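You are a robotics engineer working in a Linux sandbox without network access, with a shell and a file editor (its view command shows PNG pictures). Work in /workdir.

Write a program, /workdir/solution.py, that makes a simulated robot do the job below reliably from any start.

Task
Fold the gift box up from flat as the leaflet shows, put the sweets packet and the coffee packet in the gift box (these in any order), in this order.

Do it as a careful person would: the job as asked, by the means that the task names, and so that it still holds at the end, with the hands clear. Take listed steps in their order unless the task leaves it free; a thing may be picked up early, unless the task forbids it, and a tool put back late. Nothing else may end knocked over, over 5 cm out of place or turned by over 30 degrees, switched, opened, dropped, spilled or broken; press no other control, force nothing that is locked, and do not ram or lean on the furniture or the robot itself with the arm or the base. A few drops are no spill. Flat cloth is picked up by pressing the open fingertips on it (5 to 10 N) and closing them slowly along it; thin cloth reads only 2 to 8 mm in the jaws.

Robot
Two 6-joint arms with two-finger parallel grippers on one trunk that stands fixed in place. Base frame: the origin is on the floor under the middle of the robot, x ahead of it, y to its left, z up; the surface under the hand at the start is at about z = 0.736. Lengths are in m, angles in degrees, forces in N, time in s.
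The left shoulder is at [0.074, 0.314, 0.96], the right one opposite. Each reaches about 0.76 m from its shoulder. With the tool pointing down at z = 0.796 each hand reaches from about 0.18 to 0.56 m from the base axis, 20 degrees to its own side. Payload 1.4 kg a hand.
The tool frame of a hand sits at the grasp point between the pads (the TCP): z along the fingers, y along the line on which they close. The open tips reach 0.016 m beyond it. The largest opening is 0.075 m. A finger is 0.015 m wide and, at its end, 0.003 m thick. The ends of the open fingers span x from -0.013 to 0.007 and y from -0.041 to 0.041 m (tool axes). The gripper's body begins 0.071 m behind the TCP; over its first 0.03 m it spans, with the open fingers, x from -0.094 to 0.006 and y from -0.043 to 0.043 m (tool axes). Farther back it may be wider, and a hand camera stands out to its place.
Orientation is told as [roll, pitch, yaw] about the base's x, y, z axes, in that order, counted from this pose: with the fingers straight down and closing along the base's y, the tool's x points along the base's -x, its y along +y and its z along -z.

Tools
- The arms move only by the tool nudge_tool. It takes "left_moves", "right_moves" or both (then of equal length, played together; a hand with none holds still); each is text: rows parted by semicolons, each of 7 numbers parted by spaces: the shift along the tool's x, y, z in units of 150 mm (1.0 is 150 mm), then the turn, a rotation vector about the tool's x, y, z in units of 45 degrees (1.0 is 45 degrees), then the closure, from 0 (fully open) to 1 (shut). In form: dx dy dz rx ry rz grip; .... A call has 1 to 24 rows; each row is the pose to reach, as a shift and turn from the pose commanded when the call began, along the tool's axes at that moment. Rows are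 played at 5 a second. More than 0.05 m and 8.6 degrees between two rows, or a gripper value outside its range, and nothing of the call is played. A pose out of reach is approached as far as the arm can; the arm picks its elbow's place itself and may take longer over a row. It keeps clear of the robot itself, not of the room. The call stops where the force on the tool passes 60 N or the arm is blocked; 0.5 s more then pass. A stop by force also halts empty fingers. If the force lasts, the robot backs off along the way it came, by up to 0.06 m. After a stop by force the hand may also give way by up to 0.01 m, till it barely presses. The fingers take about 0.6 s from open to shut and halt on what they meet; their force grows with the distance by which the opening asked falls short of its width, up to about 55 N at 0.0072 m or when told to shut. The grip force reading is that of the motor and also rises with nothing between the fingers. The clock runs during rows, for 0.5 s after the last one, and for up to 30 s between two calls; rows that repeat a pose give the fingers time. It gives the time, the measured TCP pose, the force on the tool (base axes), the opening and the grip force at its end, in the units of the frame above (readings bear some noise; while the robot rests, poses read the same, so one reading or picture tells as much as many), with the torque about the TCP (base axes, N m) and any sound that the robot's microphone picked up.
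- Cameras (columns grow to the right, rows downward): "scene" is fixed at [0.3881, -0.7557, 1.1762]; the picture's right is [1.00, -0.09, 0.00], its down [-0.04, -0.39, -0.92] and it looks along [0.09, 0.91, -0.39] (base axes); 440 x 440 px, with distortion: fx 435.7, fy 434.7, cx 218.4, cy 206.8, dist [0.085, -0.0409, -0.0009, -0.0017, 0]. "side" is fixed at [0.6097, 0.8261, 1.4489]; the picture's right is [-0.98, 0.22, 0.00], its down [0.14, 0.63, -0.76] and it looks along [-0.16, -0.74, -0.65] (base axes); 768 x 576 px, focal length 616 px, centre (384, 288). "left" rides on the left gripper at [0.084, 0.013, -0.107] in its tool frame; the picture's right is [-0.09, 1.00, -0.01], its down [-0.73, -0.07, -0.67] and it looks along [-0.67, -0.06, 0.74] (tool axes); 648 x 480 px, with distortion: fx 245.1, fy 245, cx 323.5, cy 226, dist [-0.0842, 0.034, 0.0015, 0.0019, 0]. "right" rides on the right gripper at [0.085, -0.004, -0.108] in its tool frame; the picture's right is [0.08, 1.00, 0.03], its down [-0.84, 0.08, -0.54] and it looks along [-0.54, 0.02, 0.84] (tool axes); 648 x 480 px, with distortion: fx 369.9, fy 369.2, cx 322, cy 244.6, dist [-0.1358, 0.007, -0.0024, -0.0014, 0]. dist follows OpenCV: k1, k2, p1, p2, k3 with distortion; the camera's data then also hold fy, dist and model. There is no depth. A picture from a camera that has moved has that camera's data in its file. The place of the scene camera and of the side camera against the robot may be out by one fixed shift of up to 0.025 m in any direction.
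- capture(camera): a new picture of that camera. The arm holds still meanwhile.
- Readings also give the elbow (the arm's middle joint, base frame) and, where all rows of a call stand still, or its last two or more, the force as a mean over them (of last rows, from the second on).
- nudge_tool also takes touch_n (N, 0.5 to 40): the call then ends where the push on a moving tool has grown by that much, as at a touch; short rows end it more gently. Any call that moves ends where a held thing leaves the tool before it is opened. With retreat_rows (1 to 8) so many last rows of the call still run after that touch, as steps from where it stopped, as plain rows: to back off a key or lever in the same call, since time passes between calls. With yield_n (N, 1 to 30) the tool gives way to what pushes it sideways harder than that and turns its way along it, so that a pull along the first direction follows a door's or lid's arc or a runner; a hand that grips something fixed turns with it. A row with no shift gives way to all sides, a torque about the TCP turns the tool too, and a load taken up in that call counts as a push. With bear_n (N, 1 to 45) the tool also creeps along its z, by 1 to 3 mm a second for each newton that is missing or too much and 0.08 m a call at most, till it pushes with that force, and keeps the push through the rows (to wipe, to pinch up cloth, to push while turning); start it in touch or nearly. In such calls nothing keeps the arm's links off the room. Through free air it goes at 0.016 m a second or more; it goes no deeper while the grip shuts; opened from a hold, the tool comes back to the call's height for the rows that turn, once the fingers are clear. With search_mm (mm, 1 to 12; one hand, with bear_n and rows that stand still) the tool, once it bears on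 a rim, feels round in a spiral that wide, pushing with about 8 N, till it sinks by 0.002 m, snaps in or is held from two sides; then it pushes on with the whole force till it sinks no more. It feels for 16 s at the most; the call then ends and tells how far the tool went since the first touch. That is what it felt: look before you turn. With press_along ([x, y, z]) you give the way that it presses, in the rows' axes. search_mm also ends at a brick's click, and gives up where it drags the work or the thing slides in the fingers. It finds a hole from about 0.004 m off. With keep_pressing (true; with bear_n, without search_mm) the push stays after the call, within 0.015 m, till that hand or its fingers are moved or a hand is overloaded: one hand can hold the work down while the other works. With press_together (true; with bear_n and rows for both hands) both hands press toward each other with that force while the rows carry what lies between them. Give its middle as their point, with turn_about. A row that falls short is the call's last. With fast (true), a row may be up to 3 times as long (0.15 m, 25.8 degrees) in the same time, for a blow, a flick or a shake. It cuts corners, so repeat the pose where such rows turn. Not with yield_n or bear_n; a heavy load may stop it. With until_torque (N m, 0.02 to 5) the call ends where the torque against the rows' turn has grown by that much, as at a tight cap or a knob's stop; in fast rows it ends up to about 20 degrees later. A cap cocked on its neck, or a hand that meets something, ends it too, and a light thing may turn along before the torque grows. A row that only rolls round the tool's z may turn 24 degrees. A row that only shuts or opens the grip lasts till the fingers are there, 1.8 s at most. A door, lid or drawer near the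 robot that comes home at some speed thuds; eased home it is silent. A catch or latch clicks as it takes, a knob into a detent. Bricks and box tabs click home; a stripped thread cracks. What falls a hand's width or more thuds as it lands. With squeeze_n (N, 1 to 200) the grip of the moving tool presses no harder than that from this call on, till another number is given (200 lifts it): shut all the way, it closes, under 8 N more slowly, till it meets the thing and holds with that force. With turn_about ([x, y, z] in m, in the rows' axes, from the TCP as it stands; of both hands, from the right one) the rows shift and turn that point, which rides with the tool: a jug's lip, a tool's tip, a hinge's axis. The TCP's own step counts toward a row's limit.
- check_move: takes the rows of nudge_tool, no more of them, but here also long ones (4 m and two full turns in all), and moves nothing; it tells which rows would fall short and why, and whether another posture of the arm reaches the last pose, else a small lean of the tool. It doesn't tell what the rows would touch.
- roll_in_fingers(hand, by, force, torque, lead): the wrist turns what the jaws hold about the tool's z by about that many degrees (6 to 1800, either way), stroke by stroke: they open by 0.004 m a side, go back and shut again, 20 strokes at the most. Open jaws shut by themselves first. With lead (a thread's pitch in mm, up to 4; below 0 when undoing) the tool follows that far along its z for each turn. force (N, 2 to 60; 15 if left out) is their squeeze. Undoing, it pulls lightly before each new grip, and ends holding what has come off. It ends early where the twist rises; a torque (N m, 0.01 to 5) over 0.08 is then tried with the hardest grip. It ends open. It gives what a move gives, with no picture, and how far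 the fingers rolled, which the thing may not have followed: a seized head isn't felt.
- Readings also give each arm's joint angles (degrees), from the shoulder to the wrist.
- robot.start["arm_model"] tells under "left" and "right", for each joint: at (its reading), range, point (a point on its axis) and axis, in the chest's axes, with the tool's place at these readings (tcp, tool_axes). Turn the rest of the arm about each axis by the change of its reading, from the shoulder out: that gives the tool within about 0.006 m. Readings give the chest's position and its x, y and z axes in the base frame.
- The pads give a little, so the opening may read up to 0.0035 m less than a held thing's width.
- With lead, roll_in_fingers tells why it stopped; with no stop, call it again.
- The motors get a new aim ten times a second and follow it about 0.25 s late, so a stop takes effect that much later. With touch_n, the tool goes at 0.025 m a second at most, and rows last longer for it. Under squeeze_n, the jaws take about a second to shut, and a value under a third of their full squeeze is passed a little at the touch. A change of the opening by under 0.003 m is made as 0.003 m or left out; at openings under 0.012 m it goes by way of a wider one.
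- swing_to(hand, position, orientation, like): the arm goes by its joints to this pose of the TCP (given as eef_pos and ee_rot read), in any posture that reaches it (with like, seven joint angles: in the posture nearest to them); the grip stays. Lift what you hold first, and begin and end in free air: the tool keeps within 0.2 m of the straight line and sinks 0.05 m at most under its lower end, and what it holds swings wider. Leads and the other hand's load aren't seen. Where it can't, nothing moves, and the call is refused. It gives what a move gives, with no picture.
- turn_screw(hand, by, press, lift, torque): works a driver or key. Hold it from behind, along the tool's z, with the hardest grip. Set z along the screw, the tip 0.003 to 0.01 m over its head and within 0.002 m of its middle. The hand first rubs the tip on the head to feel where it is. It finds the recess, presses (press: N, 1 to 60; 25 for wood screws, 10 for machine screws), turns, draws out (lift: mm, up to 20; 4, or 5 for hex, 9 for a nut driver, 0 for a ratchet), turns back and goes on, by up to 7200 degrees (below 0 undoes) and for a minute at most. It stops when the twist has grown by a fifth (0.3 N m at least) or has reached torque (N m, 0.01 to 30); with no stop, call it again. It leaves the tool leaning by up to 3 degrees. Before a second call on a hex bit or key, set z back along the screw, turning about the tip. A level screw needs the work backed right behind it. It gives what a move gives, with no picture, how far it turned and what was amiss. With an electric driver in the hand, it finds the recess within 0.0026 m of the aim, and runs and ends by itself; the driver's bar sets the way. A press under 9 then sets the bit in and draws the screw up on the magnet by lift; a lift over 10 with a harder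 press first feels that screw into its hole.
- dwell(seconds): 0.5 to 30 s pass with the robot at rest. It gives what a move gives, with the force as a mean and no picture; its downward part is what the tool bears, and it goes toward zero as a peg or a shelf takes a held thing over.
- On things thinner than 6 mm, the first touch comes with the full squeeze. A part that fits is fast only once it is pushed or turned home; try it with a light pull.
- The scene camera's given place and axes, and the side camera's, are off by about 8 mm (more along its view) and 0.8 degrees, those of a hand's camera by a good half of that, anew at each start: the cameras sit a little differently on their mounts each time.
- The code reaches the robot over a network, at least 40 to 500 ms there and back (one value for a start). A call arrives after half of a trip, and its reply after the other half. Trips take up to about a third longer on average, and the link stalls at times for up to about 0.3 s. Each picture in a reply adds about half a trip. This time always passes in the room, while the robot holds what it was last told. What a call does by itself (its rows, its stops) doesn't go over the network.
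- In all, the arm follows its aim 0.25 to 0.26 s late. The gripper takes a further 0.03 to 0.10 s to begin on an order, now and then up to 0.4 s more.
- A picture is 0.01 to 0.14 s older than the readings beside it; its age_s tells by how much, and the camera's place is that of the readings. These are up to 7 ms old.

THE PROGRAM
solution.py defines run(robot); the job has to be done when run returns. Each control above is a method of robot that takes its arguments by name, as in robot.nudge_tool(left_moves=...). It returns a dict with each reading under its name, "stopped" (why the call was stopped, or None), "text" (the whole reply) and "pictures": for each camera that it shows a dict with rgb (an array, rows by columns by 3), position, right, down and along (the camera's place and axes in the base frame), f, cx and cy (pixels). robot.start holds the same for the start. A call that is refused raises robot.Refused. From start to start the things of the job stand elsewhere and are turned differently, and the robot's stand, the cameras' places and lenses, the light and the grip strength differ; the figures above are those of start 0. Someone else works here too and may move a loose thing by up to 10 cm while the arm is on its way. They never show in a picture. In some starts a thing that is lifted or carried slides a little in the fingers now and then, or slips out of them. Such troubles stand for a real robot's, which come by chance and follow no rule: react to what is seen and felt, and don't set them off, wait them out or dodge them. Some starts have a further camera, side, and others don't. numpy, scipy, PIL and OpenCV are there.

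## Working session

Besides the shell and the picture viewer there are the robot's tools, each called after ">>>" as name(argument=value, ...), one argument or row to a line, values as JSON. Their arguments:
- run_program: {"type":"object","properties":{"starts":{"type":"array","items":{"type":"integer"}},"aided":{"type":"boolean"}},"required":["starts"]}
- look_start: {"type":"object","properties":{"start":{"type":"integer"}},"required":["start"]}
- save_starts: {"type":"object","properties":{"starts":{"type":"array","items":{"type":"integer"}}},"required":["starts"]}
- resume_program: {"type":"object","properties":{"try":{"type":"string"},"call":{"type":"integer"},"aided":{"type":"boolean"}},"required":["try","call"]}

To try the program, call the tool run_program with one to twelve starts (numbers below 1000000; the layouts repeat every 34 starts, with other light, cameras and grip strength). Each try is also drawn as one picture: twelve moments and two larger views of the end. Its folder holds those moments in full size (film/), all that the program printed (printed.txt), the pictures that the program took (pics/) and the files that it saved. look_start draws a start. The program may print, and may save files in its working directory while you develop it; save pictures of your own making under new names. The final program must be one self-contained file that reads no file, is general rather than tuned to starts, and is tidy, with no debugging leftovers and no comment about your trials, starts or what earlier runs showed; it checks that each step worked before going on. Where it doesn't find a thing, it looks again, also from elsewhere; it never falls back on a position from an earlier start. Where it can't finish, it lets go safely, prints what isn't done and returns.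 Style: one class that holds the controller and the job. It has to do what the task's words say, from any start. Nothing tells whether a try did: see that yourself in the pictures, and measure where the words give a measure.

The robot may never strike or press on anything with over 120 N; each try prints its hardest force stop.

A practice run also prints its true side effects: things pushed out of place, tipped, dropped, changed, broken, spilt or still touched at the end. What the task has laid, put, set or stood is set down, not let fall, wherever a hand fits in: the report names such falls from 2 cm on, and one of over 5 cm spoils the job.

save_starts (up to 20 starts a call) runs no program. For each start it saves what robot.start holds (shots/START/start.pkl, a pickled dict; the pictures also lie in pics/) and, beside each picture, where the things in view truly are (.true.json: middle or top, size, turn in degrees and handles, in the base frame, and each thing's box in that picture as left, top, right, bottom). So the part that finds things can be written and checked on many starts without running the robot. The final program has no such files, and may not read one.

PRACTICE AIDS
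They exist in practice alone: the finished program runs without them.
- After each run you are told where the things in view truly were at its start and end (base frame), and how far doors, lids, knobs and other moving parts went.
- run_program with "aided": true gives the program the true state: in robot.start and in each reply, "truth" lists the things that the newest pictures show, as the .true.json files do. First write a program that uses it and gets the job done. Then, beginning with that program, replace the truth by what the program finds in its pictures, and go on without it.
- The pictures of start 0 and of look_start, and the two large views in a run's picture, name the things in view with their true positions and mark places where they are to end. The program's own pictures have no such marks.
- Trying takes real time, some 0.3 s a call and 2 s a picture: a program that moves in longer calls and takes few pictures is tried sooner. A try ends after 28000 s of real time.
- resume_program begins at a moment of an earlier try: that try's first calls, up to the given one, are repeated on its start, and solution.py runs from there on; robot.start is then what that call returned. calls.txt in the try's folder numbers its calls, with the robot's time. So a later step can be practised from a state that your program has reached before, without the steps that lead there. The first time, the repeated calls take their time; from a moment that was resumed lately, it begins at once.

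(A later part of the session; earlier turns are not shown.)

>>> run_program(
  starts=[170,171,172,173,174,175,176,177,178,179,188,193],
)

```text
start 170: the program ran to its end; ended at 898 s after 550 calls; force stops 0; side effects: none; picture: runs/140_start170/film.png
truly, at the start (base frame, m): gift box middle [0.516, 0.12, 0.737], turned 108.0 degrees; sweets packet middle [0.522, 0.42, 0.752], turned -14.0 degrees; gift box inside top [0.512, 0.118, 0.739], turned 108.0 degrees; coffee packet middle [0.474, -0.263, 0.752], turned -168.0 degrees; gift box right back ear middle [0.384, 0.218, 0.737], turned to 0.0 degrees (shut 90.0, open 0.0); gift box back wall middle [0.425, 0.09, 0.737], turned to 0.0 degrees (shut 90.0, open 0.0); gift box right outer wall middle [0.473, 0.25, 0.737], turned to 0.0 degrees (shut 90.0, open 0.0); gift box right wall top middle [0.463, 0.281, 0.737], turned to 0.0 degrees (shut 90.0, open 0.0); gift box right inner wall middle [0.453, 0.311, 0.737], turned to 0.0 degrees (shut 90.0, open 0.0); gift box right front ear middle [0.564, 0.277, 0.737], turned to 0.0 degrees (shut 90.0, open 0.0); gift box front wall middle [0.607, 0.149, 0.737], turned to 0.0 degrees (shut 90.0, open 0.0); gift box left back ear middle [0.468, -0.038, 0.737], turned to 0.0 degrees (shut 90.0, open 0.0); gift box left outer wall middle [0.559, -0.011, 0.737], turned to 0.0 degrees (shut 90.0, open 0.0); gift box left wall top middle [0.569, -0.042, 0.737], turned to 0.0 degrees (shut 90.0, open 0.0); gift box left front ear middle [0.648, 0.021, 0.737], turned to 0.0 degrees (shut 90.0, open 0.0); gift box left inner wall middle [0.579, -0.072, 0.737], turned to 0.0 degrees (shut 90.0, open 0.0)
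truly, at the end (base frame, m): gift box middle [0.42, -0.008, 0.737], turned 87.0 degrees; sweets packet middle [0.418, 0.044, 0.755], turned -3.0 degrees; gift box inside top [0.416, -0.008, 0.739], turned 87.0 degrees; coffee packet middle [0.418, -0.053, 0.755], turned 177.0 degrees; gift box left wall top middle [0.415, -0.113, 0.795], turned to 90.8 degrees (shut 90.0, open 0.0); gift box right wall top middle [0.424, 0.097, 0.796], turned to 85.7 degrees (shut 90.0, open 0.0); gift box left outer wall middle [0.415, -0.116, 0.767], turned to 89.5 degrees (shut 90.0, open 0.0); gift box right outer wall middle [0.424, 0.1, 0.767], turned to 89.5 degrees (shut 90.0, open 0.0); gift box left inner wall middle [0.415, -0.109, 0.767], turned to 88.5 degrees (shut 90.0, open 0.0); gift box left front ear middle [0.452, -0.115, 0.766], turned to 89.6 degrees (shut 90.0, open 0.0); gift box right inner wall middle [0.424, 0.093, 0.767], turned to 93.5 degrees (shut 90.0, open 0.0); gift box left back ear middle [0.378, -0.111, 0.766], turned to 89.6 degrees (shut 90.0, open 0.0); gift box right back ear middle [0.387, 0.099, 0.766], turned to 89.6 degrees (shut 90.0, open 0.0); gift box right front ear middle [0.461, 0.095, 0.766], turned to 89.6 degrees (shut 90.0, open 0.0); gift box front wall middle [0.486, -0.011, 0.767], turned to 89.3 degrees (shut 90.0, open 0.0); gift box back wall middle [0.353, -0.005, 0.767], turned to 89.4 degrees (shut 90.0, open 0.0)
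truly, parts that move: gift box right back ear turns from 90 (shut) to 0 (open) degrees: 0 at the start, -24.8 to 142.6 on the way, 89.6 at the end; gift box back wall turns from 90 (shut) to 0 (open) degrees: 0 at the start, 0 to 147.6 on the way, 89.4 at the end; gift box right outer wall turns from 90 (shut) to 0 (open) degrees: 0 at the start, 0 to 90 on the way, 89.5 at the end; gift box right wall top turns from 90 (shut) to 0 (open) degrees: 0 at the start, 0 to 99.2 on the way, 85.7 at the end; gift box right inner wall turns from 90 (shut) to 0 (open) degrees: 0 at the start, 0 to 105.7 on the way, 93.5 at the end; gift box right front ear turns from 90 (shut) to 0 (open) degrees: 0 at the start, 0 to 157.6 on the way, 89.6 at the end; gift box front wall turns from 90 (shut) to 0 (open) degrees: 0 at the start, 0 to 111.6 on the way, 89.3 at the end; gift box left back ear turns from 90 (shut) to 0 (open) degrees: 0 at the start, -24.8 to 151 on the way, 89.6 at the end
The box is folded and both packets are in it.

start 171: the program ran to its end; ended at 1018 s after 692 calls; force stops 0; side effects: none; picture: runs/140_start171/film.png
truly, at the start (base frame, m): gift box middle [0.428, 0.153, 0.742], turned -74.0 degrees; sweets packet middle [0.223, 0.39, 0.757], turned -158.0 degrees; gift box inside top [0.431, 0.155, 0.744], turned -74.0 degrees; coffee packet middle [0.407, -0.134, 0.759], turned -11.0 degrees; gift box left inner wall middle [0.371, 0.347, 0.742], turned to 0.0 degrees (shut 90.0, open 0.0); gift box left wall top middle [0.38, 0.316, 0.742], turned to 0.0 degrees (shut 90.0, open 0.0); gift box left outer wall middle [0.389, 0.285, 0.742], turned to 0.0 degrees (shut 90.0, open 0.0); gift box left front ear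 middle [0.299, 0.256, 0.742], turned to 0.0 degrees (shut 90.0, open 0.0); gift box right front ear middle [0.375, -0.002, 0.742], turned to 0.0 degrees (shut 90.0, open 0.0); gift box left back ear middle [0.48, 0.309, 0.742], turned to 0.0 degrees (shut 90.0, open 0.0); gift box front wall middle [0.336, 0.127, 0.742], turned to 0.0 degrees (shut 90.0, open 0.0); gift box right outer wall middle [0.466, 0.021, 0.742], turned to 0.0 degrees (shut 90.0, open 0.0); gift box right wall top middle [0.475, -0.01, 0.742], turned to 0.0 degrees (shut 90.0, open 0.0); gift box right inner wall middle [0.484, -0.04, 0.742], turned to 0.0 degrees (shut 90.0, open 0.0); gift box back wall middle [0.519, 0.18, 0.742], turned to 0.0 degrees (shut 90.0, open 0.0); gift box right back ear middle [0.556, 0.051, 0.742], turned to 0.0 degrees (shut 90.0, open 0.0)
truly, at the end (base frame, m): gift box middle [0.393, -0.002, 0.742], turned -92.0 degrees; sweets packet middle [0.391, 0.046, 0.759], turned 178.0 degrees; gift box inside top [0.397, -0.002, 0.744], turned -92.0 degrees; coffee packet middle [0.392, -0.045, 0.762], turned -3.0 degrees; gift box left wall top middle [0.397, 0.103, 0.8], turned to 93.3 degrees (shut 90.0, open 0.0); gift box right wall top middle [0.39, -0.107, 0.8], turned to 91.9 degrees (shut 90.0, open 0.0); gift box left outer wall middle [0.398, 0.107, 0.771], turned to 89.5 degrees (shut 90.0, open 0.0); gift box right outer wall middle [0.389, -0.11, 0.771], turned to 89.5 degrees (shut 90.0, open 0.0); gift box left inner wall middle [0.397, 0.099, 0.771], turned to 86.0 degrees (shut 90.0, open 0.0); gift box left front ear middle [0.36, 0.105, 0.77], turned to 89.6 degrees (shut 90.0, open 0.0); gift box right inner wall middle [0.39, -0.103,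 0.771], turned to 87.4 degrees (shut 90.0, open 0.0); gift box right back ear middle [0.427, -0.108, 0.77], turned to 89.6 degrees (shut 90.0, open 0.0); gift box left back ear middle [0.434, 0.102, 0.77], turned to 89.6 degrees (shut 90.0, open 0.0); gift box right front ear middle [0.353, -0.106, 0.77], turned to 89.6 degrees (shut 90.0, open 0.0); gift box front wall middle [0.327, 0.001, 0.771], turned to 89.5 degrees (shut 90.0, open 0.0); gift box back wall middle [0.46, -0.004, 0.771], turned to 89.3 degrees (shut 90.0, open 0.0)
truly, parts that move: gift box left inner wall turns from 90 (shut) to 0 (open) degrees: 0 at the start, 0 to 105.6 on the way, 86 at the end; gift box left wall top turns from 90 (shut) to 0 (open) degrees: 0 at the start, 0 to 99.3 on the way, 93.3 at the end; gift box left outer wall turns from 90 (shut) to 0 (open) degrees: 0 at the start, 0 to 90.4 on the way, 89.5 at the end; gift box left front ear turns from 90 (shut) to 0 (open) degrees: 0 at the start, -12 to 146.4 on the way, 89.6 at the end; gift box right front ear turns from 90 (shut) to 0 (open) degrees: 0 at the start, -12 to 145.9 on the way, 89.6 at the end; gift box left back ear turns from 90 (shut) to 0 (open) degrees: 0 at the start, 0 to 154.6 on the way, 89.6 at the end; gift box front wall turns from 90 (shut) to 0 (open) degrees: 0 at the start, 0 to 143.5 on the way, 89.5 at the end; gift box right outer wall turns from 90 (shut) to 0 (open) degrees: 0 at the start, 0 to 90.4 on the way, 89.5 at the end
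The box is folded and both packets are in it.

start 172: the program ran to its end; ended at 1179 s after 667 calls; force stops 0; side effects: none; picture: runs/140_start172/film.png
truly, at the start (base frame, m): gift box middle [0.471, -0.083, 0.737], turned -72.0 degrees; sweets packet middle [0.425, 0.223, 0.752], turned 111.0 degrees; gift box inside top [0.475, -0.081, 0.739], turned -72.0 degrees; coffee packet middle [0.516, -0.419, 0.752], turned -49.0 degrees; gift box left front ear middle [0.34, 0.017, 0.737], turned to 0.0 degrees (shut 90.0, open 0.0); gift box left inner wall middle [0.41, 0.11, 0.737], turned to 0.0 degrees (shut 90.0, open 0.0); gift box left wall top middle [0.419, 0.079, 0.737], turned to 0.0 degrees (shut 90.0, open 0.0); gift box left outer wall middle [0.429, 0.049, 0.737], turned to 0.0 degrees (shut 90.0, open 0.0); gift box front wall middle [0.38, -0.112, 0.737], turned to 0.0 degrees (shut 90.0, open 0.0); gift box right front ear middle [0.422, -0.239, 0.737], turned to 0.0 degrees (shut 90.0, open 0.0); gift box left back ear middle [0.52, 0.074, 0.737], turned to 0.0 degrees (shut 90.0, open 0.0); gift box right outer wall middle [0.513, -0.214, 0.737], turned to 0.0 degrees (shut 90.0, open 0.0); gift box right wall top middle [0.522, -0.244, 0.737], turned to 0.0 degrees (shut 90.0, open 0.0); gift box right inner wall middle [0.532, -0.275, 0.737], turned to 0.0 degrees (shut 90.0, open 0.0); gift box back wall middle [0.562, -0.053, 0.737], turned to 0.0 degrees (shut 90.0, open 0.0); gift box right back ear middle [0.602, -0.182, 0.737], turned to 0.0 degrees (shut 90.0, open 0.0)
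truly, at the end (base frame, m): gift box middle [0.414, -0.01, 0.737], turned -93.0 degrees; sweets packet middle [0.416, 0.036, 0.755], turned 176.0 degrees; gift box inside top [0.418, -0.01, 0.739], turned -93.0 degrees; coffee packet middle [0.41, -0.055, 0.755], turned -3.0 degrees; gift box right wall top middle [0.408, -0.115, 0.795], turned to 90.7 degrees (shut 90.0, open 0.0); gift box left wall top middle [0.42, 0.095, 0.795], turned to 88.4 degrees (shut 90.0, open 0.0); gift box right outer wall middle [0.408, -0.118, 0.766], turned to 89.5 degrees (shut 90.0, open 0.0); gift box left outer wall middle [0.42, 0.098, 0.766], turned to 89.5 degrees (shut 90.0, open 0.0); gift box right inner wall middle [0.408, -0.111, 0.766], turned to 88.6 degrees (shut 90.0, open 0.0); gift box left inner wall middle [0.42, 0.091, 0.767], turned to 90.9 degrees (shut 90.0, open 0.0); gift box right back ear middle [0.445, -0.117, 0.765], turned to 89.6 degrees (shut 90.0, open 0.0); gift box left front ear middle [0.383, 0.097, 0.765], turned to 89.6 degrees (shut 90.0, open 0.0); gift box left back ear middle [0.457, 0.093, 0.765], turned to 89.6 degrees (shut 90.0, open 0.0); gift box back wall middle [0.481, -0.014, 0.766], turned to 89.3 degrees (shut 90.0, open 0.0); gift box front wall middle [0.347, -0.006, 0.766], turned to 89.5 degrees (shut 90.0, open 0.0); leaflet middle [0.792, -0.128, 0.868], turned -102.0 degrees
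truly, parts that move: gift box left front ear turns from 90 (shut) to 0 (open) degrees: 0 at the start, -12 to 144.8 on the way, 89.6 at the end; gift box left inner wall turns from 90 (shut) to 0 (open) degrees: 0 at the start, 0 to 105.9 on the way, 90.9 at the end; gift box left wall top turns from 90 (shut) to 0 (open) degrees: 0 at the start, 0 to 99.4 on the way, 88.4 at the end; gift box left outer wall turns from 90 (shut) to 0 (open) degrees: 0 at the start, 0 to 90.4 on the way, 89.5 at the end; gift box front wall turns from 90 (shut) to 0 (open) degrees: 0 at the start, 0 to 142.7 on the way, 89.5 at the end; gift box right front ear turns from 90 (shut) to 0 (open) degrees: 0 at the start, -12 to 150.1 on the way, 89.6 at the end; gift box left back ear turns from 90 (shut) to 0 (open) degrees: 0 at the start, -0.1 to 157.4 on the way, 89.6 at the end; gift box right outer wall turns from 90 (shut) to 0 (open) degrees: 0 at the start, 0 to 90.4 on the way, 89.5 at the end
Setback with raising the long walls: the wall has slipped out of the jaws
The box is folded and both packets are in it.

start 173: the program ran to its end; ended at 1092 s after 668 calls; force stops 1, the hardest at 60 N; side effects: none; picture: runs/140_start173/film.png
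truly, at the start (base frame, m): gift box middle [0.464, 0.124, 0.74], turned -50.0 degrees; sweets packet middle [0.427, 0.441, 0.753], turned 149.0 degrees; gift box inside top [0.467, 0.127, 0.741], turned -50.0 degrees; coffee packet middle [0.51, -0.266, 0.756], turned 34.0 degrees; gift box left inner wall middle [0.334, 0.278, 0.74], turned to 0.0 degrees (shut 90.0, open 0.0); gift box left wall top middle [0.354, 0.254, 0.74], turned to 0.0 degrees (shut 90.0, open 0.0); gift box left back ear middle [0.449, 0.288, 0.74], turned to 0.0 degrees (shut 90.0, open 0.0); gift box left outer wall middle [0.375, 0.229, 0.74], turned to 0.0 degrees (shut 90.0, open 0.0); gift box left front ear middle [0.305, 0.166, 0.74], turned to 0.0 degrees (shut 90.0, open 0.0)
truly, at the end (base frame, m): gift box middle [0.393, -0.005, 0.74], turned -90.0 degrees; sweets packet middle [0.392, 0.04, 0.756], turned 179.0 degrees; gift box inside top [0.397, -0.005, 0.741], turned -90.0 degrees; coffee packet middle [0.39, -0.051, 0.759], turned 0.0 degrees; gift box right wall top middle [0.392, -0.111, 0.798], turned to 88.5 degrees (shut 90.0, open 0.0); gift box left wall top middle [0.394, 0.1, 0.798], turned to 89.0 degrees (shut 90.0, open 0.0); gift box right outer wall middle [0.392, -0.114, 0.769], turned to 89.5 degrees (shut 90.0, open 0.0); gift box left outer wall middle [0.394, 0.103, 0.769], turned to 89.5 degrees (shut 90.0, open 0.0); gift box right inner wall middle [0.392, -0.107, 0.77], turned to 90.8 degrees (shut 90.0, open 0.0); gift box left inner wall middle [0.394, 0.096, 0.769], turned to 90.3 degrees (shut 90.0, open 0.0); gift box right front ear middle [0.355, -0.11, 0.768], turned to 89.6 degrees (shut 90.0, open 0.0); gift box left back ear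 middle [0.431, 0.099, 0.768], turned to 89.6 degrees (shut 90.0, open 0.0); gift box right back ear middle [0.43, -0.111, 0.768], turned to 89.6 degrees (shut 90.0, open 0.0); gift box left front ear middle [0.357, 0.1, 0.768], turned to 89.6 degrees (shut 90.0, open 0.0); gift box front wall middle [0.326, -0.005, 0.769], turned to 89.4 degrees (shut 90.0, open 0.0); gift box back wall middle [0.46, -0.006, 0.769], turned to 89.1 degrees (shut 90.0, open 0.0)
truly, parts that move: gift box left inner wall turns from 90 (shut) to 0 (open) degrees: 0 at the start, -0.3 to 105.5 on the way, 90.3 at the end; gift box left wall top turns from 90 (shut) to 0 (open) degrees: 0 at the start, -0.4 to 98.8 on the way, 89 at the end; gift box left back ear turns from 90 (shut) to 0 (open) degrees: 0 at the start, 0 to 162.6 on the way, 89.6 at the end; gift box left outer wall turns from 90 (shut) to 0 (open) degrees: 0 at the start, 0 to 90.2 on the way, 89.5 at the end; gift box left front ear turns from 90 (shut) to 0 (open) degrees: 0 at the start, -23.5 to 149.4 on the way, 89.6 at the end; gift box right front ear turns from 90 (shut) to 0 (open) degrees: 0 at the start, -23.5 to 145.1 on the way, 89.6 at the end; gift box front wall turns from 90 (shut) to 0 (open) degrees: 0 at the start, 0 to 147 on the way, 89.4 at the end; gift box back wall turns from 90 (shut) to 0 (open) degrees: 0 at the start, 0 to 112.7 on the way, 89.1 at the end
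Setback with raising the long walls: the wall has slipped out of the jaws
Setback with raising the long walls: stopped in row 16 (left hand): the force on the tool passed its limit at 60 N (the readings are from after the stop); the commanded pose is now the measured one
The box is folded and both packets are in it.

start 174: the program ran to its end; ended at 956 s after 588 calls; force stops 0; side effects: none; picture: runs/140_start174/film.png
truly, at the start (base frame, m): gift box middle [0.407, -0.094, 0.732], turned -87.0 degrees; sweets packet middle [0.253, 0.223, 0.745], turned -95.0 degrees; gift box inside top [0.411, -0.094, 0.734], turned -87.0 degrees; coffee packet middle [0.424, -0.394, 0.749], turned 28.0 degrees; gift box right front ear middle [0.319, -0.233, 0.732], turned to 0.0 degrees (shut 90.0, open 0.0); gift box right outer wall middle [0.414, -0.231, 0.732], turned to 0.0 degrees (shut 90.0, open 0.0); gift box right wall top middle [0.415, -0.263, 0.732], turned to 0.0 degrees (shut 90.0, open 0.0); gift box right inner wall middle [0.417, -0.295, 0.732], turned to 0.0 degrees (shut 90.0, open 0.0); gift box front wall middle [0.311, -0.099, 0.732], turned to 0.0 degrees (shut 90.0, open 0.0); gift box left front ear middle [0.306, 0.036, 0.732], turned to 0.0 degrees (shut 90.0, open 0.0); gift box right back ear middle [0.508, -0.224, 0.732], turned to 0.0 degrees (shut 90.0, open 0.0); gift box left outer wall middle [0.4, 0.044, 0.732], turned to 0.0 degrees (shut 90.0, open 0.0); gift box left wall top middle [0.398, 0.076, 0.732], turned to 0.0 degrees (shut 90.0, open 0.0); gift box left inner wall middle [0.397, 0.108, 0.732], turned to 0.0 degrees (shut 90.0, open 0.0); gift box back wall middle [0.502, -0.089, 0.732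], turned to 0.0 degrees (shut 90.0, open 0.0); gift box left back ear middle [0.494, 0.045, 0.732], turned to 0.0 degrees (shut 90.0, open 0.0)
truly, at the end (base frame, m): gift box middle [0.393, 0.001, 0.732], turned -91.0 degrees; sweets packet middle [0.391, 0.047, 0.748], turned 0.0 degrees; gift box inside top [0.397, 0.001, 0.734], turned -91.0 degrees; coffee packet middle [0.39, -0.044, 0.752], turned -1.0 degrees; gift box left wall top middle [0.395, 0.106, 0.79], turned to 91.6 degrees (shut 90.0, open 0.0); gift box right wall top middle [0.392, -0.104, 0.79], turned to 89.1 degrees (shut 90.0, open 0.0); gift box left outer wall middle [0.395, 0.109, 0.761], turned to 89.5 degrees (shut 90.0, open 0.0); gift box right outer wall middle [0.392, -0.108, 0.761], turned to 89.5 degrees (shut 90.0, open 0.0); gift box left inner wall middle [0.395, 0.102, 0.761], turned to 87.7 degrees (shut 90.0, open 0.0); gift box right inner wall middle [0.392, -0.1, 0.762], turned to 90.2 degrees (shut 90.0, open 0.0); gift box left front ear middle [0.358, 0.107, 0.76], turned to 89.6 degrees (shut 90.0, open 0.0); gift box left back ear middle [0.432, 0.105, 0.76], turned to 89.6 degrees (shut 90.0, open 0.0); gift box right back ear middle [0.429, -0.105, 0.76], turned to 89.6 degrees (shut 90.0, open 0.0); gift box right front ear middle [0.355, -0.104, 0.76], turned to 89.6 degrees (shut 90.0, open 0.0); gift box front wall middle [0.326, 0.002, 0.761], turned to 89.4 degrees (shut 90.0, open 0.0); gift box back wall middle [0.46, 0.0, 0.761], turned to 89.3 degrees (shut 90.0, open 0.0)
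truly, parts that move: gift box right front ear turns from 90 (shut) to 0 (open) degrees: 0 at the start, -15.4 to 151.5 on the way, 89.6 at the end; gift box right outer wall turns from 90 (shut) to 0 (open) degrees: 0 at the start, 0 to 90.4 on the way, 89.5 at the end; gift box right wall top turns from 90 (shut) to 0 (open) degrees: 0 at the start, 0 to 99.2 on the way, 89.1 at the end; gift box right inner wall turns from 90 (shut) to 0 (open) degrees: 0 at the start, 0 to 105 on the way, 90.2 at the end; gift box front wall turns from 90 (shut) to 0 (open) degrees: 0 at the start, 0 to 144.6 on the way, 89.4 at the end; gift box left front ear turns from 90 (shut) to 0 (open) degrees: 0 at the start, -15.4 to 147.6 on the way, 89.6 at the end; gift box right back ear turns from 90 (shut) to 0 (open) degrees: 0 at the start, 0 to 154.7 on the way, 89.6 at the end; gift box left outer wall turns from 90 (shut) to 0 (open) degrees: 0 at the start, 0 to 90.4 on the way, 89.5 at the end
The box is folded and both packets are in it.

start 175: the program ran to its end; ended at 972 s after 607 calls; force stops 0; side effects: none; picture: runs/140_start175/film.png
truly, at the start (base frame, m): gift box middle [0.516, -0.186, 0.737], turned 104.0 degrees; sweets packet middle [0.505, 0.144, 0.75], turned -60.0 degrees; gift box inside top [0.512, -0.187, 0.739], turned 104.0 degrees; coffee packet middle [0.339, -0.445, 0.754], turned -178.0 degrees; gift box left back ear middle [0.457, -0.339, 0.737], turned to 0.0 degrees (shut 90.0, open 0.0); gift box back wall middle [0.423, -0.209, 0.737], turned to 0.0 degrees (shut 90.0, open 0.0); gift box left outer wall middle [0.55, -0.319, 0.737], turned to 0.0 degrees (shut 90.0, open 0.0); gift box left wall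 top middle [0.557, -0.35, 0.737], turned to 0.0 degrees (shut 90.0, open 0.0); gift box left inner wall middle [0.565, -0.381, 0.737], turned to 0.0 degrees (shut 90.0, open 0.0); gift box right back ear middle [0.392, -0.078, 0.737], turned to 0.0 degrees (shut 90.0, open 0.0); gift box left front ear middle [0.64, -0.293, 0.737], turned to 0.0 degrees (shut 90.0, open 0.0); gift box front wall middle [0.609, -0.162, 0.737], turned to 0.0 degrees (shut 90.0, open 0.0); gift box right outer wall middle [0.482, -0.052, 0.737], turned to 0.0 degrees (shut 90.0, open 0.0); gift box right wall top middle [0.474, -0.021, 0.737], turned to 0.0 degrees (shut 90.0, open 0.0); gift box right inner wall middle [0.467, 0.01, 0.737], turned to 0.0 degrees (shut 90.0, open 0.0)
truly, at the end (base frame, m): gift box middle [0.39, -0.004, 0.737], turned 89.0 degrees; sweets packet middle [0.391, 0.042, 0.753], turned -1.0 degrees; gift box inside top [0.386, -0.004, 0.739], turned 89.0 degrees; coffee packet middle [0.386, -0.049, 0.757], turned 178.0 degrees; gift box left wall top middle [0.389, -0.11, 0.796], turned to 87.9 degrees (shut 90.0, open 0.0); gift box right wall top middle [0.392, 0.101, 0.796], turned to 90.3 degrees (shut 90.0, open 0.0); gift box left outer wall middle [0.389, -0.113, 0.767], turned to 89.5 degrees (shut 90.0, open 0.0); gift box right outer wall middle [0.392, 0.104, 0.767], turned to 89.5 degrees (shut 90.0, open 0.0); gift box left inner wall middle [0.389, -0.106, 0.767], turned to 91.4 degrees (shut 90.0, open 0.0); gift box left front ear middle [0.426, -0.11, 0.766], turned to 89.6 degrees (shut 90.0, open 0.0); gift box left back ear middle [0.352, -0.109, 0.766], turned to 89.6 degrees (shut 90.0, open 0.0); gift box right inner wall middle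 [0.392, 0.097, 0.767], turned to 88.9 degrees (shut 90.0, open 0.0); gift box right back ear middle [0.355, 0.101, 0.766], turned to 89.6 degrees (shut 90.0, open 0.0); gift box right front ear middle [0.429, 0.1, 0.766], turned to 89.6 degrees (shut 90.0, open 0.0); gift box front wall middle [0.457, -0.005, 0.767], turned to 89.2 degrees (shut 90.0, open 0.0); gift box back wall middle [0.324, -0.004, 0.767], turned to 89.4 degrees (shut 90.0, open 0.0)
truly, parts that move: gift box left back ear turns from 90 (shut) to 0 (open) degrees: 0 at the start, -35.2 to 145.6 on the way, 89.6 at the end; gift box back wall turns from 90 (shut) to 0 (open) degrees: 0 at the start, 0 to 150.6 on the way, 89.4 at the end; gift box left outer wall turns from 90 (shut) to 0 (open) degrees: 0 at the start, -0.1 to 90.1 on the way, 89.5 at the end; gift box left wall top turns from 90 (shut) to 0 (open) degrees: 0 at the start, 0 to 98.2 on the way, 87.9 at the end; gift box left inner wall turns from 90 (shut) to 0 (open) degrees: 0 at the start, 0 to 109.3 on the way, 91.4 at the end; gift box right back ear turns from 90 (shut) to 0 (open) degrees: 0 at the start, -35.2 to 143.6 on the way, 89.6 at the end; gift box left front ear turns from 90 (shut) to 0 (open) degrees: 0 at the start, 0 to 151.9 on the way, 89.6 at the end; gift box front wall turns from 90 (shut) to 0 (open) degrees: 0 at the start, 0 to 111.9 on the way, 89.2 at the end
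The box is folded and both packets are in it.

start 176: the program ran to its end; ended at 1147 s after 818 calls; force stops 0; side effects: none; picture: runs/140_start176/film.png
truly, at the start (base frame, m): gift box middle [0.445, 0.06, 0.733], turned -61.0 degrees; sweets packet middle [0.553, 0.42, 0.747], turned 114.0 degrees; gift box inside top [0.449, 0.062, 0.735], turned -61.0 degrees; coffee packet middle [0.625, -0.343, 0.748], turned -43.0 degrees; gift box left front ear middle [0.297, 0.132, 0.733], turned to 0.0 degrees (shut 90.0, open 0.0); gift box left wall top middle [0.362, 0.209, 0.733], turned to 0.0 degrees (shut 90.0, open 0.0); gift box left outer wall middle [0.378, 0.181, 0.733], turned to 0.0 degrees (shut 90.0, open 0.0); gift box left inner wall middle [0.347, 0.237, 0.733], turned to 0.0 degrees (shut 90.0, open 0.0); gift box front wall middle [0.362, 0.014, 0.733], turned to 0.0 degrees (shut 90.0, open 0.0); gift box left back ear middle [0.462, 0.224, 0.733], turned to 0.0 degrees (shut 90.0, open 0.0); gift box back wall middle [0.529, 0.107, 0.733], turned to 0.0 degrees (shut 90.0, open 0.0); gift box right front ear middle [0.429, -0.103, 0.733], turned to 0.0 degrees (shut 90.0, open 0.0); gift box right outer wall middle [0.512, -0.06, 0.733], turned to 0.0 degrees (shut 90.0, open 0.0); gift box right wall top middle [0.528, -0.088, 0.733], turned to 0.0 degrees (shut 90.0, open 0.0); gift box right back ear middle [0.593, -0.011, 0.733], turned to 0.0 degrees (shut 90.0, open 0.0); gift box right inner wall middle [0.544, -0.116, 0.733], turned to 0.0 degrees (shut 90.0, open 0.0)
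truly, at the end (base frame, m): gift box middle [0.392, -0.004, 0.733], turned -92.0 degrees; sweets packet middle [0.393, 0.045, 0.75], turned 178.0 degrees; gift box inside top [0.396, -0.005, 0.735], turned -92.0 degrees; coffee packet middle [0.388, -0.048, 0.751], turned -2.0 degrees; gift box right wall top middle [0.389, -0.11, 0.791], turned to 89.3 degrees (shut 90.0, open 0.0); gift box left wall top middle [0.394, 0.101, 0.791], turned to 89.0 degrees (shut 90.0, open 0.0); gift box right outer wall middle [0.389, -0.113, 0.762], turned to 89.5 degrees (shut 90.0, open 0.0); gift box left outer wall middle [0.394, 0.104, 0.762], turned to 89.5 degrees (shut 90.0, open 0.0); gift box right inner wall middle [0.389, -0.106, 0.763], turned to 90.0 degrees (shut 90.0, open 0.0); gift box right back ear middle [0.426, -0.111, 0.761], turned to 89.6 degrees (shut 90.0, open 0.0); gift box left inner wall middle [0.394, 0.097, 0.763], turned to 90.2 degrees (shut 90.0, open 0.0); gift box right front ear middle [0.352, -0.109, 0.761], turned to 89.6 degrees (shut 90.0, open 0.0); gift box left front ear middle [0.357, 0.102, 0.761], turned to 89.6 degrees (shut 90.0, open 0.0); gift box left back ear middle [0.431, 0.1, 0.761], turned to 89.6 degrees (shut 90.0, open 0.0); gift box back wall middle [0.458, -0.006, 0.762], turned to 89.2 degrees (shut 90.0, open 0.0); gift box front wall middle [0.325, -0.003, 0.762], turned to 89.4 degrees (shut 90.0, open 0.0)
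truly, parts that move: gift box left front ear turns from 90 (shut) to 0 (open) degrees: 0 at the start, -27.1 to 143.2 on the way, 89.6 at the end; gift box left wall top turns from 90 (shut) to 0 (open) degrees: 0 at the start, 0 to 98.4 on the way, 89 at the end; gift box left outer wall turns from 90 (shut) to 0 (open) degrees: 0 at the start, 0 to 89.9 on the way, 89.5 at the end; gift box left inner wall turns from 90 (shut) to 0 (open) degrees: 0 at the start, 0 to 108 on the way, 90.2 at the end; gift box front wall turns from 90 (shut) to 0 (open) degrees: 0 at the start, 0 to 148 on the way, 89.4 at the end; gift box left back ear turns from 90 (shut) to 0 (open) degrees: 0 at the start, 0 to 159.3 on the way, 89.6 at the end; gift box back wall turns from 90 (shut) to 0 (open) degrees: 0 at the start, 0 to 111.1 on the way, 89.2 at the end; gift box right front ear turns from 90 (shut) to 0 (open) degrees: 0 at the start, -27.1 to 147.5 on the way, 89.6 at the end
Setback with packing the packets: the sweets packet is not in the jaws
The box is folded and both packets are in it.

start 177: the program ran to its end; ended at 1032 s after 703 calls; force stops 0; side effects: none; picture: runs/140_start177/film.png
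truly, at the start (base frame, m): gift box middle [0.497, -0.104, 0.735], turned -66.0 degrees; sweets packet middle [0.42, 0.241, 0.749], turned -172.0 degrees; gift box inside top [0.501, -0.102, 0.737], turned -66.0 degrees; coffee packet middle [0.451, -0.468, 0.752], turned -84.0 degrees; gift box left front ear middle [0.356, -0.019, 0.735], turned to 0.0 degrees (shut 90.0, open 0.0); gift box left inner wall middle [0.416, 0.081, 0.735], turned to 0.0 degrees (shut 90.0, open 0.0); gift box front wall middle [0.409, -0.142, 0.735], turned to 0.0 degrees (shut 90.0, open 0.0); gift box left wall top middle [0.429, 0.052, 0.735], turned to 0.0 degrees (shut 90.0, open 0.0); gift box left outer wall middle [0.442, 0.022, 0.735], turned to 0.0 degrees (shut 90.0, open 0.0); gift box right front ear middle [0.465, -0.265, 0.735], turned to 0.0 degrees (shut 90.0, open 0.0); gift box left back ear middle [0.529, 0.057, 0.735], turned to 0.0 degrees (shut 90.0, open 0.0); gift box right outer wall middle [0.552, -0.23, 0.735], turned to 0.0 degrees (shut 90.0, open 0.0); gift box right wall top middle [0.565, -0.259, 0.735], turned to 0.0 degrees (shut 90.0, open 0.0); gift box right inner wall middle [0.578, -0.289, 0.735], turned to 0.0 degrees (shut 90.0, open 0.0); gift box back wall middle [0.585, -0.065, 0.735], turned to 0.0 degrees (shut 90.0, open 0.0); gift box right back ear middle [0.637, -0.189, 0.735], turned to 0.0 degrees (shut 90.0, open 0.0)
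truly, at the end (base frame, m): gift box middle [0.377, -0.007, 0.735], turned -93.0 degrees; sweets packet middle [0.377, 0.043, 0.752], turned 176.0 degrees; gift box inside top [0.381, -0.007, 0.737], turned -93.0 degrees; coffee packet middle [0.367, -0.053, 0.755], turned -3.0 degrees; gift box right wall top middle [0.372, -0.112, 0.793], turned to 93.2 degrees (shut 90.0, open 0.0); gift box left wall top middle [0.382, 0.098, 0.793], turned to 92.8 degrees (shut 90.0, open 0.0); gift box right outer wall middle [0.371, -0.115, 0.764], turned to 89.5 degrees (shut 90.0, open 0.0); gift box left outer wall middle [0.382, 0.102, 0.764], turned to 89.5 degrees (shut 90.0, open 0.0); gift box right inner wall middle [0.372, -0.108, 0.764], turned to 86.1 degrees (shut 90.0, open 0.0); gift box left inner wall middle [0.382, 0.095, 0.764], turned to 86.5 degrees (shut 90.0, open 0.0); gift box right back ear middle [0.409, -0.114, 0.763], turned to 89.6 degrees (shut 90.0, open 0.0); gift box left front ear middle [0.345, 0.1, 0.763], turned to 89.6 degrees (shut 90.0, open 0.0); gift box left back ear middle [0.419, 0.096, 0.763], turned to 89.6 degrees (shut 90.0, open 0.0); gift box right front ear middle [0.335, -0.11, 0.763], turned to 89.6 degrees (shut 90.0, open 0.0); gift box back wall middle [0.444, -0.01, 0.764], turned to 89.3 degrees (shut 90.0, open 0.0); gift box front wall middle [0.31, -0.003, 0.764], turned to 89.5 degrees (shut 90.0, open 0.0)
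truly, parts that move: gift box left front ear turns from 90 (shut) to 0 (open) degrees: 0 at the start, -20.8 to 141.5 on the way, 89.6 at the end; gift box left inner wall turns from 90 (shut) to 0 (open) degrees: 0 at the start, 0 to 106 on the way, 86.5 at the end; gift box front wall turns from 90 (shut) to 0 (open) degrees: 0 at the start, -0.1 to 146.4 on the way, 89.5 at the end; gift box left wall top turns from 90 (shut) to 0 (open) degrees: 0 at the start, 0 to 98.9 on the way, 92.8 at the end; gift box left outer wall turns from 90 (shut) to 0 (open) degrees: 0 at the start, 0 to 90.4 on the way, 89.5 at the end; gift box right front ear turns from 90 (shut) to 0 (open) degrees: 0 at the start, -20.8 to 147.7 on the way, 89.6 at the end; gift box left back ear turns from 90 (shut) to 0 (open) degrees: 0 at the start, 0 to 161.8 on the way, 89.6 at the end; gift box right outer wall turns from 90 (shut) to 0 (open) degrees: 0 at the start, 0 to 90.5 on the way, 89.5 at the end
Setback with raising the long walls: the wall has slipped out of the jaws
The box is folded and both packets are in it.

start 178: the program ran to its end; ended at 986 s after 585 calls; force stops 0; side effects: none; picture: runs/140_start178/film.png
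truly, at the start (base frame, m): gift box middle [0.424, -0.102, 0.74], turned -98.0 degrees; sweets packet middle [0.518, 0.249, 0.753], turned 151.0 degrees; gift box inside top [0.428, -0.103, 0.741], turned -98.0 degrees; coffee packet middle [0.533, -0.456, 0.754], turned 104.0 degrees; gift box right inner wall middle [0.395, -0.302, 0.74], turned to 0.0 degrees (shut 90.0, open 0.0); gift box right wall top middle [0.399, -0.27, 0.74], turned to 0.0 degrees (shut 90.0, open 0.0); gift box right front ear middle [0.311, -0.221, 0.74], turned to 0.0 degrees (shut 90.0, open 0.0); gift box right outer wall middle [0.404, -0.238, 0.74], turned to 0.0 degrees (shut 90.0, open 0.0); gift box left inner wall middle [0.454, 0.097, 0.74], turned to 0.0 degrees (shut 90.0, open 0.0); gift box right back ear middle [0.498, -0.249, 0.74], turned to 0.0 degrees (shut 90.0, open 0.0); gift box left wall top middle [0.45, 0.066, 0.74], turned to 0.0 degrees (shut 90.0, open 0.0)
truly, at the end (base frame, m): gift box middle [0.393, -0.007, 0.74], turned -90.0 degrees; sweets packet middle [0.39, 0.043, 0.756], turned -179.0 degrees; gift box inside top [0.397, -0.007, 0.741], turned -90.0 degrees; coffee packet middle [0.393, -0.055, 0.757], turned -180.0 degrees; gift box right wall top middle [0.394, -0.112, 0.798], turned to 93.4 degrees (shut 90.0, open 0.0); gift box left wall top middle [0.392, 0.098, 0.798], turned to 89.9 degrees (shut 90.0, open 0.0); gift box right outer wall middle [0.394, -0.115, 0.769], turned to 89.5 degrees (shut 90.0, open 0.0); gift box right inner wall middle [0.394, -0.108, 0.769], turned to 85.9 degrees (shut 90.0, open 0.0); gift box right front ear middle [0.357, -0.112, 0.768], turned to 89.6 degrees (shut 90.0, open 0.0); gift box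 left outer wall middle [0.392, 0.102, 0.769], turned to 89.5 degrees (shut 90.0, open 0.0); gift box right back ear middle [0.431, -0.112, 0.768], turned to 89.6 degrees (shut 90.0, open 0.0); gift box left inner wall middle [0.392, 0.095, 0.769], turned to 89.4 degrees (shut 90.0, open 0.0); gift box left back ear middle [0.429, 0.099, 0.768], turned to 89.6 degrees (shut 90.0, open 0.0); gift box left front ear middle [0.355, 0.098, 0.768], turned to 89.6 degrees (shut 90.0, open 0.0); gift box front wall middle [0.326, -0.007, 0.769], turned to 89.4 degrees (shut 90.0, open 0.0); gift box back wall middle [0.46, -0.006, 0.769], turned to 89.2 degrees (shut 90.0, open 0.0)
truly, parts that move: gift box right inner wall turns from 90 (shut) to 0 (open) degrees: 0 at the start, 0 to 111.1 on the way, 85.9 at the end; gift box right wall top turns from 90 (shut) to 0 (open) degrees: 0 at the start, 0 to 98.6 on the way, 93.4 at the end; gift box right front ear turns from 90 (shut) to 0 (open) degrees: 0 at the start, -24.4 to 145.3 on the way, 89.6 at the end; gift box right outer wall turns from 90 (shut) to 0 (open) degrees: 0 at the start, 0 to 90.1 on the way, 89.5 at the end; gift box left inner wall turns from 90 (shut) to 0 (open) degrees: 0 at the start, -1.1 to 108.3 on the way, 89.4 at the end; gift box right back ear turns from 90 (shut) to 0 (open) degrees: 0 at the start, 0 to 163.8 on the way, 89.6 at the end; gift box left wall top turns from 90 (shut) to 0 (open) degrees: 0 at the start, -1.3 to 98.4 on the way, 89.9 at the end; gift box left front ear turns from 90 (shut) to 0 (open) degrees: 0 at the start, -24.4 to 141.6 on the way, 89.6 at the end
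The box is folded and both packets are in it.

start 179: the program ran to its end; ended at 990 s after 579 calls; force stops 0; side effects: none; picture: runs/140_start179/film.png
truly, at the start (base frame, m): gift box middle [0.44, -0.061, 0.736], turned 133.0 degrees; sweets packet middle [0.23, 0.28, 0.75], turned -165.0 degrees; gift box inside top [0.438, -0.063, 0.737], turned 133.0 degrees; coffee packet middle [0.448, -0.308, 0.751], turned 111.0 degrees; gift box right wall top middle [0.325, 0.064, 0.736], turned to 0.0 degrees (shut 90.0, open 0.0); gift box right inner wall middle [0.303, 0.087, 0.736], turned to 0.0 degrees (shut 90.0, open 0.0); gift box right outer wall middle [0.347, 0.04, 0.736], turned to 0.0 degrees (shut 90.0, open 0.0); gift box right back ear middle [0.28, -0.026, 0.736], turned to 0.0 degrees (shut 90.0, open 0.0); gift box right front ear middle [0.418, 0.102, 0.736], turned to 0.0 degrees (shut 90.0, open 0.0); gift box back wall middle [0.37, -0.126, 0.736], turned to 0.0 degrees (shut 90.0, open 0.0); gift box front wall middle [0.511, 0.005, 0.736], turned to 0.0 degrees (shut 90.0, open 0.0); gift box left outer wall middle [0.534, -0.161, 0.736], turned to 0.0 degrees (shut 90.0, open 0.0); gift box left back ear middle [0.463, -0.223, 0.736], turned to 0.0 degrees (shut 90.0, open 0.0); gift box left front ear middle [0.601, -0.095, 0.736], turned to 0.0 degrees (shut 90.0, open 0.0); gift box left wall top middle [0.556, -0.185, 0.736], turned to 0.0 degrees (shut 90.0, open 0.0); gift box left inner wall middle [0.578, -0.208, 0.736], turned to 0.0 degrees (shut 90.0, open 0.0)
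truly, at the end (base frame, m): gift box middle [0.369, -0.001, 0.736], turned 88.0 degrees; sweets packet middle [0.37, 0.048, 0.753], turned 178.0 degrees; gift box inside top [0.365, -0.001, 0.737], turned 88.0 degrees; coffee packet middle [0.364, -0.047, 0.754], turned 179.0 degrees; gift box left wall top middle [0.366, -0.106, 0.794], turned to 92.0 degrees (shut 90.0, open 0.0); gift box right wall top middle [0.373, 0.104, 0.794], turned to 87.5 degrees (shut 90.0, open 0.0); gift box left outer wall middle [0.366, -0.109, 0.765], turned to 89.5 degrees (shut 90.0, open 0.0); gift box right outer wall middle [0.373, 0.108, 0.765], turned to 89.5 degrees (shut 90.0, open 0.0); gift box left inner wall middle [0.366, -0.102, 0.765], turned to 87.3 degrees (shut 90.0, open 0.0); gift box right inner wall middle [0.372, 0.101, 0.766], turned to 91.8 degrees (shut 90.0, open 0.0); gift box left front ear middle [0.403, -0.107, 0.764], turned to 89.6 degrees (shut 90.0, open 0.0); gift box left back ear middle [0.329, -0.105, 0.764], turned to 89.6 degrees (shut 90.0, open 0.0); gift box right back ear middle [0.336, 0.105, 0.764], turned to 89.6 degrees (shut 90.0, open 0.0); gift box right front ear middle [0.41, 0.103, 0.764], turned to 89.6 degrees (shut 90.0, open 0.0); gift box front wall middle [0.436, -0.003, 0.765], turned to 89.2 degrees (shut 90.0, open 0.0); gift box back wall middle [0.303, 0.001, 0.765], turned to 89.4 degrees (shut 90.0, open 0.0)
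truly, parts that move: gift box right wall top turns from 90 (shut) to 0 (open) degrees: 0 at the start, 0 to 98.2 on the way, 87.5 at the end; gift box right inner wall turns from 90 (shut) to 0 (open) degrees: 0 at the start, 0 to 104.9 on the way, 91.8 at the end; gift box right outer wall turns from 90 (shut) to 0 (open) degrees: 0 at the start, 0 to 89.7 on the way, 89.5 at the end; gift box right back ear turns from 90 (shut) to 0 (open) degrees: 0 at the start, -29.1 to 142.9 on the way, 89.6 at the end; gift box right front ear turns from 90 (shut) to 0 (open) degrees: 0 at the start, 0 to 155.6 on the way, 89.6 at the end; gift box back wall turns from 90 (shut) to 0 (open) degrees: 0 at the start, 0 to 149 on the way, 89.4 at the end; gift box front wall turns from 90 (shut) to 0 (open) degrees: 0 at the start, 0 to 111.5 on the way, 89.2 at the end; gift box left outer wall turns from 90 (shut) to 0 (open) degrees: 0 at the start, 0 to 90.4 on the way, 89.5 at the end
The box is folded and both packets are in it.

start 188: the program ran to its end; ended at 952 s after 683 calls; force stops 0; side effects: none; picture: runs/140_start188/film.png
truly, at the start (base frame, m): gift box middle [0.383, -0.232, 0.746], turned -107.0 degrees; sweets packet middle [0.373, 0.129, 0.759], turned 161.0 degrees; gift box inside top [0.387, -0.234, 0.747], turned -107.0 degrees; coffee packet middle [0.458, -0.465, 0.761], turned -147.0 degrees; gift box right outer wall middle [0.343, -0.364, 0.746], turned to 0.0 degrees (shut 90.0, open 0.0); gift box right wall top middle [0.334, -0.395, 0.746], turned to 0.0 degrees (shut 90.0, open 0.0); gift box right inner wall middle [0.325, -0.425, 0.746], turned to 0.0 degrees (shut 90.0, open 0.0); gift box right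 front ear middle [0.254, -0.334, 0.746], turned to 0.0 degrees (shut 90.0, open 0.0); gift box left front ear middle [0.333, -0.076, 0.746], turned to 0.0 degrees (shut 90.0, open 0.0); gift box right back ear middle [0.434, -0.389, 0.746], turned to 0.0 degrees (shut 90.0, open 0.0); gift box front wall middle [0.292, -0.204, 0.746], turned to 0.0 degrees (shut 90.0, open 0.0); gift box left inner wall middle [0.442, -0.039, 0.746], turned to 0.0 degrees (shut 90.0, open 0.0); gift box left wall top middle [0.433, -0.07, 0.746], turned to 0.0 degrees (shut 90.0, open 0.0); gift box back wall middle [0.475, -0.26, 0.746], turned to 0.0 degrees (shut 90.0, open 0.0); gift box left outer wall middle [0.424, -0.101, 0.746], turned to 0.0 degrees (shut 90.0, open 0.0); gift box left back ear middle [0.513, -0.131, 0.746], turned to 0.0 degrees (shut 90.0, open 0.0)
truly, at the end (base frame, m): gift box middle [0.379, -0.012, 0.746], turned -92.0 degrees; sweets packet middle [0.381, 0.033, 0.762], turned 178.0 degrees; gift box inside top [0.383, -0.012, 0.747], turned -92.0 degrees; coffee packet middle [0.371, -0.058, 0.764], turned 178.0 degrees; gift box right wall top middle [0.375, -0.117, 0.803], turned to 92.7 degrees (shut 90.0, open 0.0); gift box left wall top middle [0.383, 0.093, 0.804], turned to 91.5 degrees (shut 90.0, open 0.0); gift box right outer wall middle [0.375, -0.121, 0.775], turned to 89.5 degrees (shut 90.0, open 0.0); gift box left outer wall middle [0.383, 0.096, 0.775], turned to 89.5 degrees (shut 90.0, open 0.0); gift box left inner wall middle [0.383, 0.089, 0.775], turned to 87.8 degrees (shut 90.0, open 0.0); gift box right inner wall middle [0.375, -0.114, 0.775], turned to 86.6 degrees (shut 90.0, open 0.0); gift box right back ear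 middle [0.412, -0.119, 0.774], turned to 89.6 degrees (shut 90.0, open 0.0); gift box left front ear middle [0.346, 0.094, 0.774], turned to 89.6 degrees (shut 90.0, open 0.0); gift box left back ear middle [0.42, 0.091, 0.774], turned to 89.6 degrees (shut 90.0, open 0.0); gift box right front ear middle [0.338, -0.116, 0.774], turned to 89.6 degrees (shut 90.0, open 0.0); gift box back wall middle [0.446, -0.015, 0.775], turned to 89.3 degrees (shut 90.0, open 0.0); gift box front wall middle [0.312, -0.009, 0.775], turned to 89.5 degrees (shut 90.0, open 0.0)
truly, parts that move: gift box right outer wall turns from 90 (shut) to 0 (open) degrees: 0 at the start, 0 to 90.4 on the way, 89.5 at the end; gift box right wall top turns from 90 (shut) to 0 (open) degrees: 0 at the start, 0 to 98.7 on the way, 92.7 at the end; gift box right inner wall turns from 90 (shut) to 0 (open) degrees: 0 at the start, 0 to 105.6 on the way, 86.6 at the end; gift box right front ear turns from 90 (shut) to 0 (open) degrees: 0 at the start, -17.6 to 149.7 on the way, 89.6 at the end; gift box left front ear turns from 90 (shut) to 0 (open) degrees: 0 at the start, -17.6 to 146.3 on the way, 89.6 at the end; gift box right back ear turns from 90 (shut) to 0 (open) degrees: 0 at the start, 0 to 152.1 on the way, 89.6 at the end; gift box front wall turns from 90 (shut) to 0 (open) degrees: 0 at the start, 0 to 145 on the way, 89.5 at the end; gift box left inner wall turns from 90 (shut) to 0 (open) degrees: 0 at the start, 0 to 103.3 on the way, 87.8 at the end
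The box is folded and both packets are in it.

start 193: the program ran to its end; ended at 1023 s after 683 calls; force stops 0; side effects: none; picture: runs/140_start193/film.png
truly, at the start (base frame, m): gift box middle [0.428, 0.075, 0.749], turned 47.0 degrees; sweets packet middle [0.345, 0.299, 0.764], turned 145.0 degrees; gift box inside top [0.425, 0.078, 0.751], turned 47.0 degrees; coffee packet middle [0.441, -0.369, 0.764], turned -11.0 degrees; gift box back wall middle [0.358, 0.141, 0.749], turned to 0.0 degrees (shut 90.0, open 0.0); gift box left inner wall middle [0.29, -0.072, 0.749], turned to 0.0 degrees (shut 90.0, open 0.0); gift box left wall top middle [0.311, -0.048, 0.749], turned to 0.0 degrees (shut 90.0, open 0.0); gift box right back ear middle [0.451, 0.238, 0.749], turned to 0.0 degrees (shut 90.0, open 0.0); gift box left front ear middle [0.404, -0.087, 0.749], turned to 0.0 degrees (shut 90.0, open 0.0); gift box left outer wall middle [0.334, -0.025, 0.749], turned to 0.0 degrees (shut 90.0, open 0.0); gift box right outer wall middle [0.522, 0.176, 0.749], turned to 0.0 degrees (shut 90.0, open 0.0); gift box left back ear middle [0.267, 0.042, 0.749], turned to 0.0 degrees (shut 90.0, open 0.0); gift box right wall top middle [0.544, 0.199, 0.749], turned to 0.0 degrees (shut 90.0, open 0.0); gift box right inner wall middle [0.566, 0.223, 0.749], turned to 0.0 degrees (shut 90.0, open 0.0); gift box front wall middle [0.497, 0.01, 0.749], turned to 0.0 degrees (shut 90.0, open 0.0); gift box right front ear middle [0.589, 0.109, 0.749], turned to 0.0 degrees (shut 90.0, open 0.0)
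truly, at the end (base frame, m): gift box middle [0.395, -0.002, 0.749], turned 90.0 degrees; sweets packet middle [0.39, 0.046, 0.767], turned 180.0 degrees; gift box inside top [0.391, -0.002, 0.751], turned 90.0 degrees; coffee packet middle [0.392, -0.048, 0.767], turned 0.0 degrees; gift box left wall top middle [0.395, -0.107, 0.807], turned to 87.9 degrees (shut 90.0, open 0.0); gift box right wall top middle [0.395, 0.103, 0.807], turned to 91.1 degrees (shut 90.0, open 0.0); gift box left outer wall middle [0.395, -0.111, 0.778], turned to 89.5 degrees (shut 90.0, open 0.0); gift box right outer wall middle [0.395, 0.106, 0.778], turned to 89.5 degrees (shut 90.0, open 0.0); gift box left inner wall middle [0.395, -0.103, 0.779], turned to 91.4 degrees (shut 90.0, open 0.0); gift box left front ear middle [0.432, -0.107, 0.777], turned to 89.6 degrees (shut 90.0, open 0.0); gift box right inner wall middle [0.395, 0.099, 0.779], turned to 88.2 degrees (shut 90.0, open 0.0); gift box left back ear middle [0.358, -0.107, 0.777], turned to 89.6 degrees (shut 90.0, open 0.0); gift box right front ear middle [0.433, 0.103, 0.777], turned to 89.6 degrees (shut 90.0, open 0.0); gift box right back ear middle [0.358, 0.103, 0.777], turned to 89.6 degrees (shut 90.0, open 0.0); gift box front wall middle [0.462, -0.002, 0.778], turned to 89.2 degrees (shut 90.0, open 0.0); gift box back wall middle [0.328, -0.002, 0.778], turned to 89.4 degrees (shut 90.0, open 0.0)
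truly, parts that move: gift box back wall turns from 90 (shut) to 0 (open) degrees: 0 at the start, 0 to 149.1 on the way, 89.4 at the end; gift box left inner wall turns from 90 (shut) to 0 (open) degrees: 0 at the start, 0 to 108.4 on the way, 91.4 at the end; gift box left wall top turns from 90 (shut) to 0 (open) degrees: 0 at the start, 0 to 98.5 on the way, 87.9 at the end; gift box right back ear turns from 90 (shut) to 0 (open) degrees: 0 at the start, -29.7 to 143.7 on the way, 89.6 at the end; gift box left front ear turns from 90 (shut) to 0 (open) degrees: 0 at the start, 0 to 156.7 on the way, 89.6 at the end; gift box left outer wall turns from 90 (shut) to 0 (open) degrees: 0 at the start, 0 to 90.4 on the way, 89.5 at the end; gift box right outer wall turns from 90 (shut) to 0 (open) degrees: 0 at the start, 0 to 90.4 on the way, 89.5 at the end; gift box left back ear turns from 90 (shut) to 0 (open) degrees: 0 at the start, -29.7 to 148.8 on the way, 89.6 at the end
The box is folded and both packets are in it.
```

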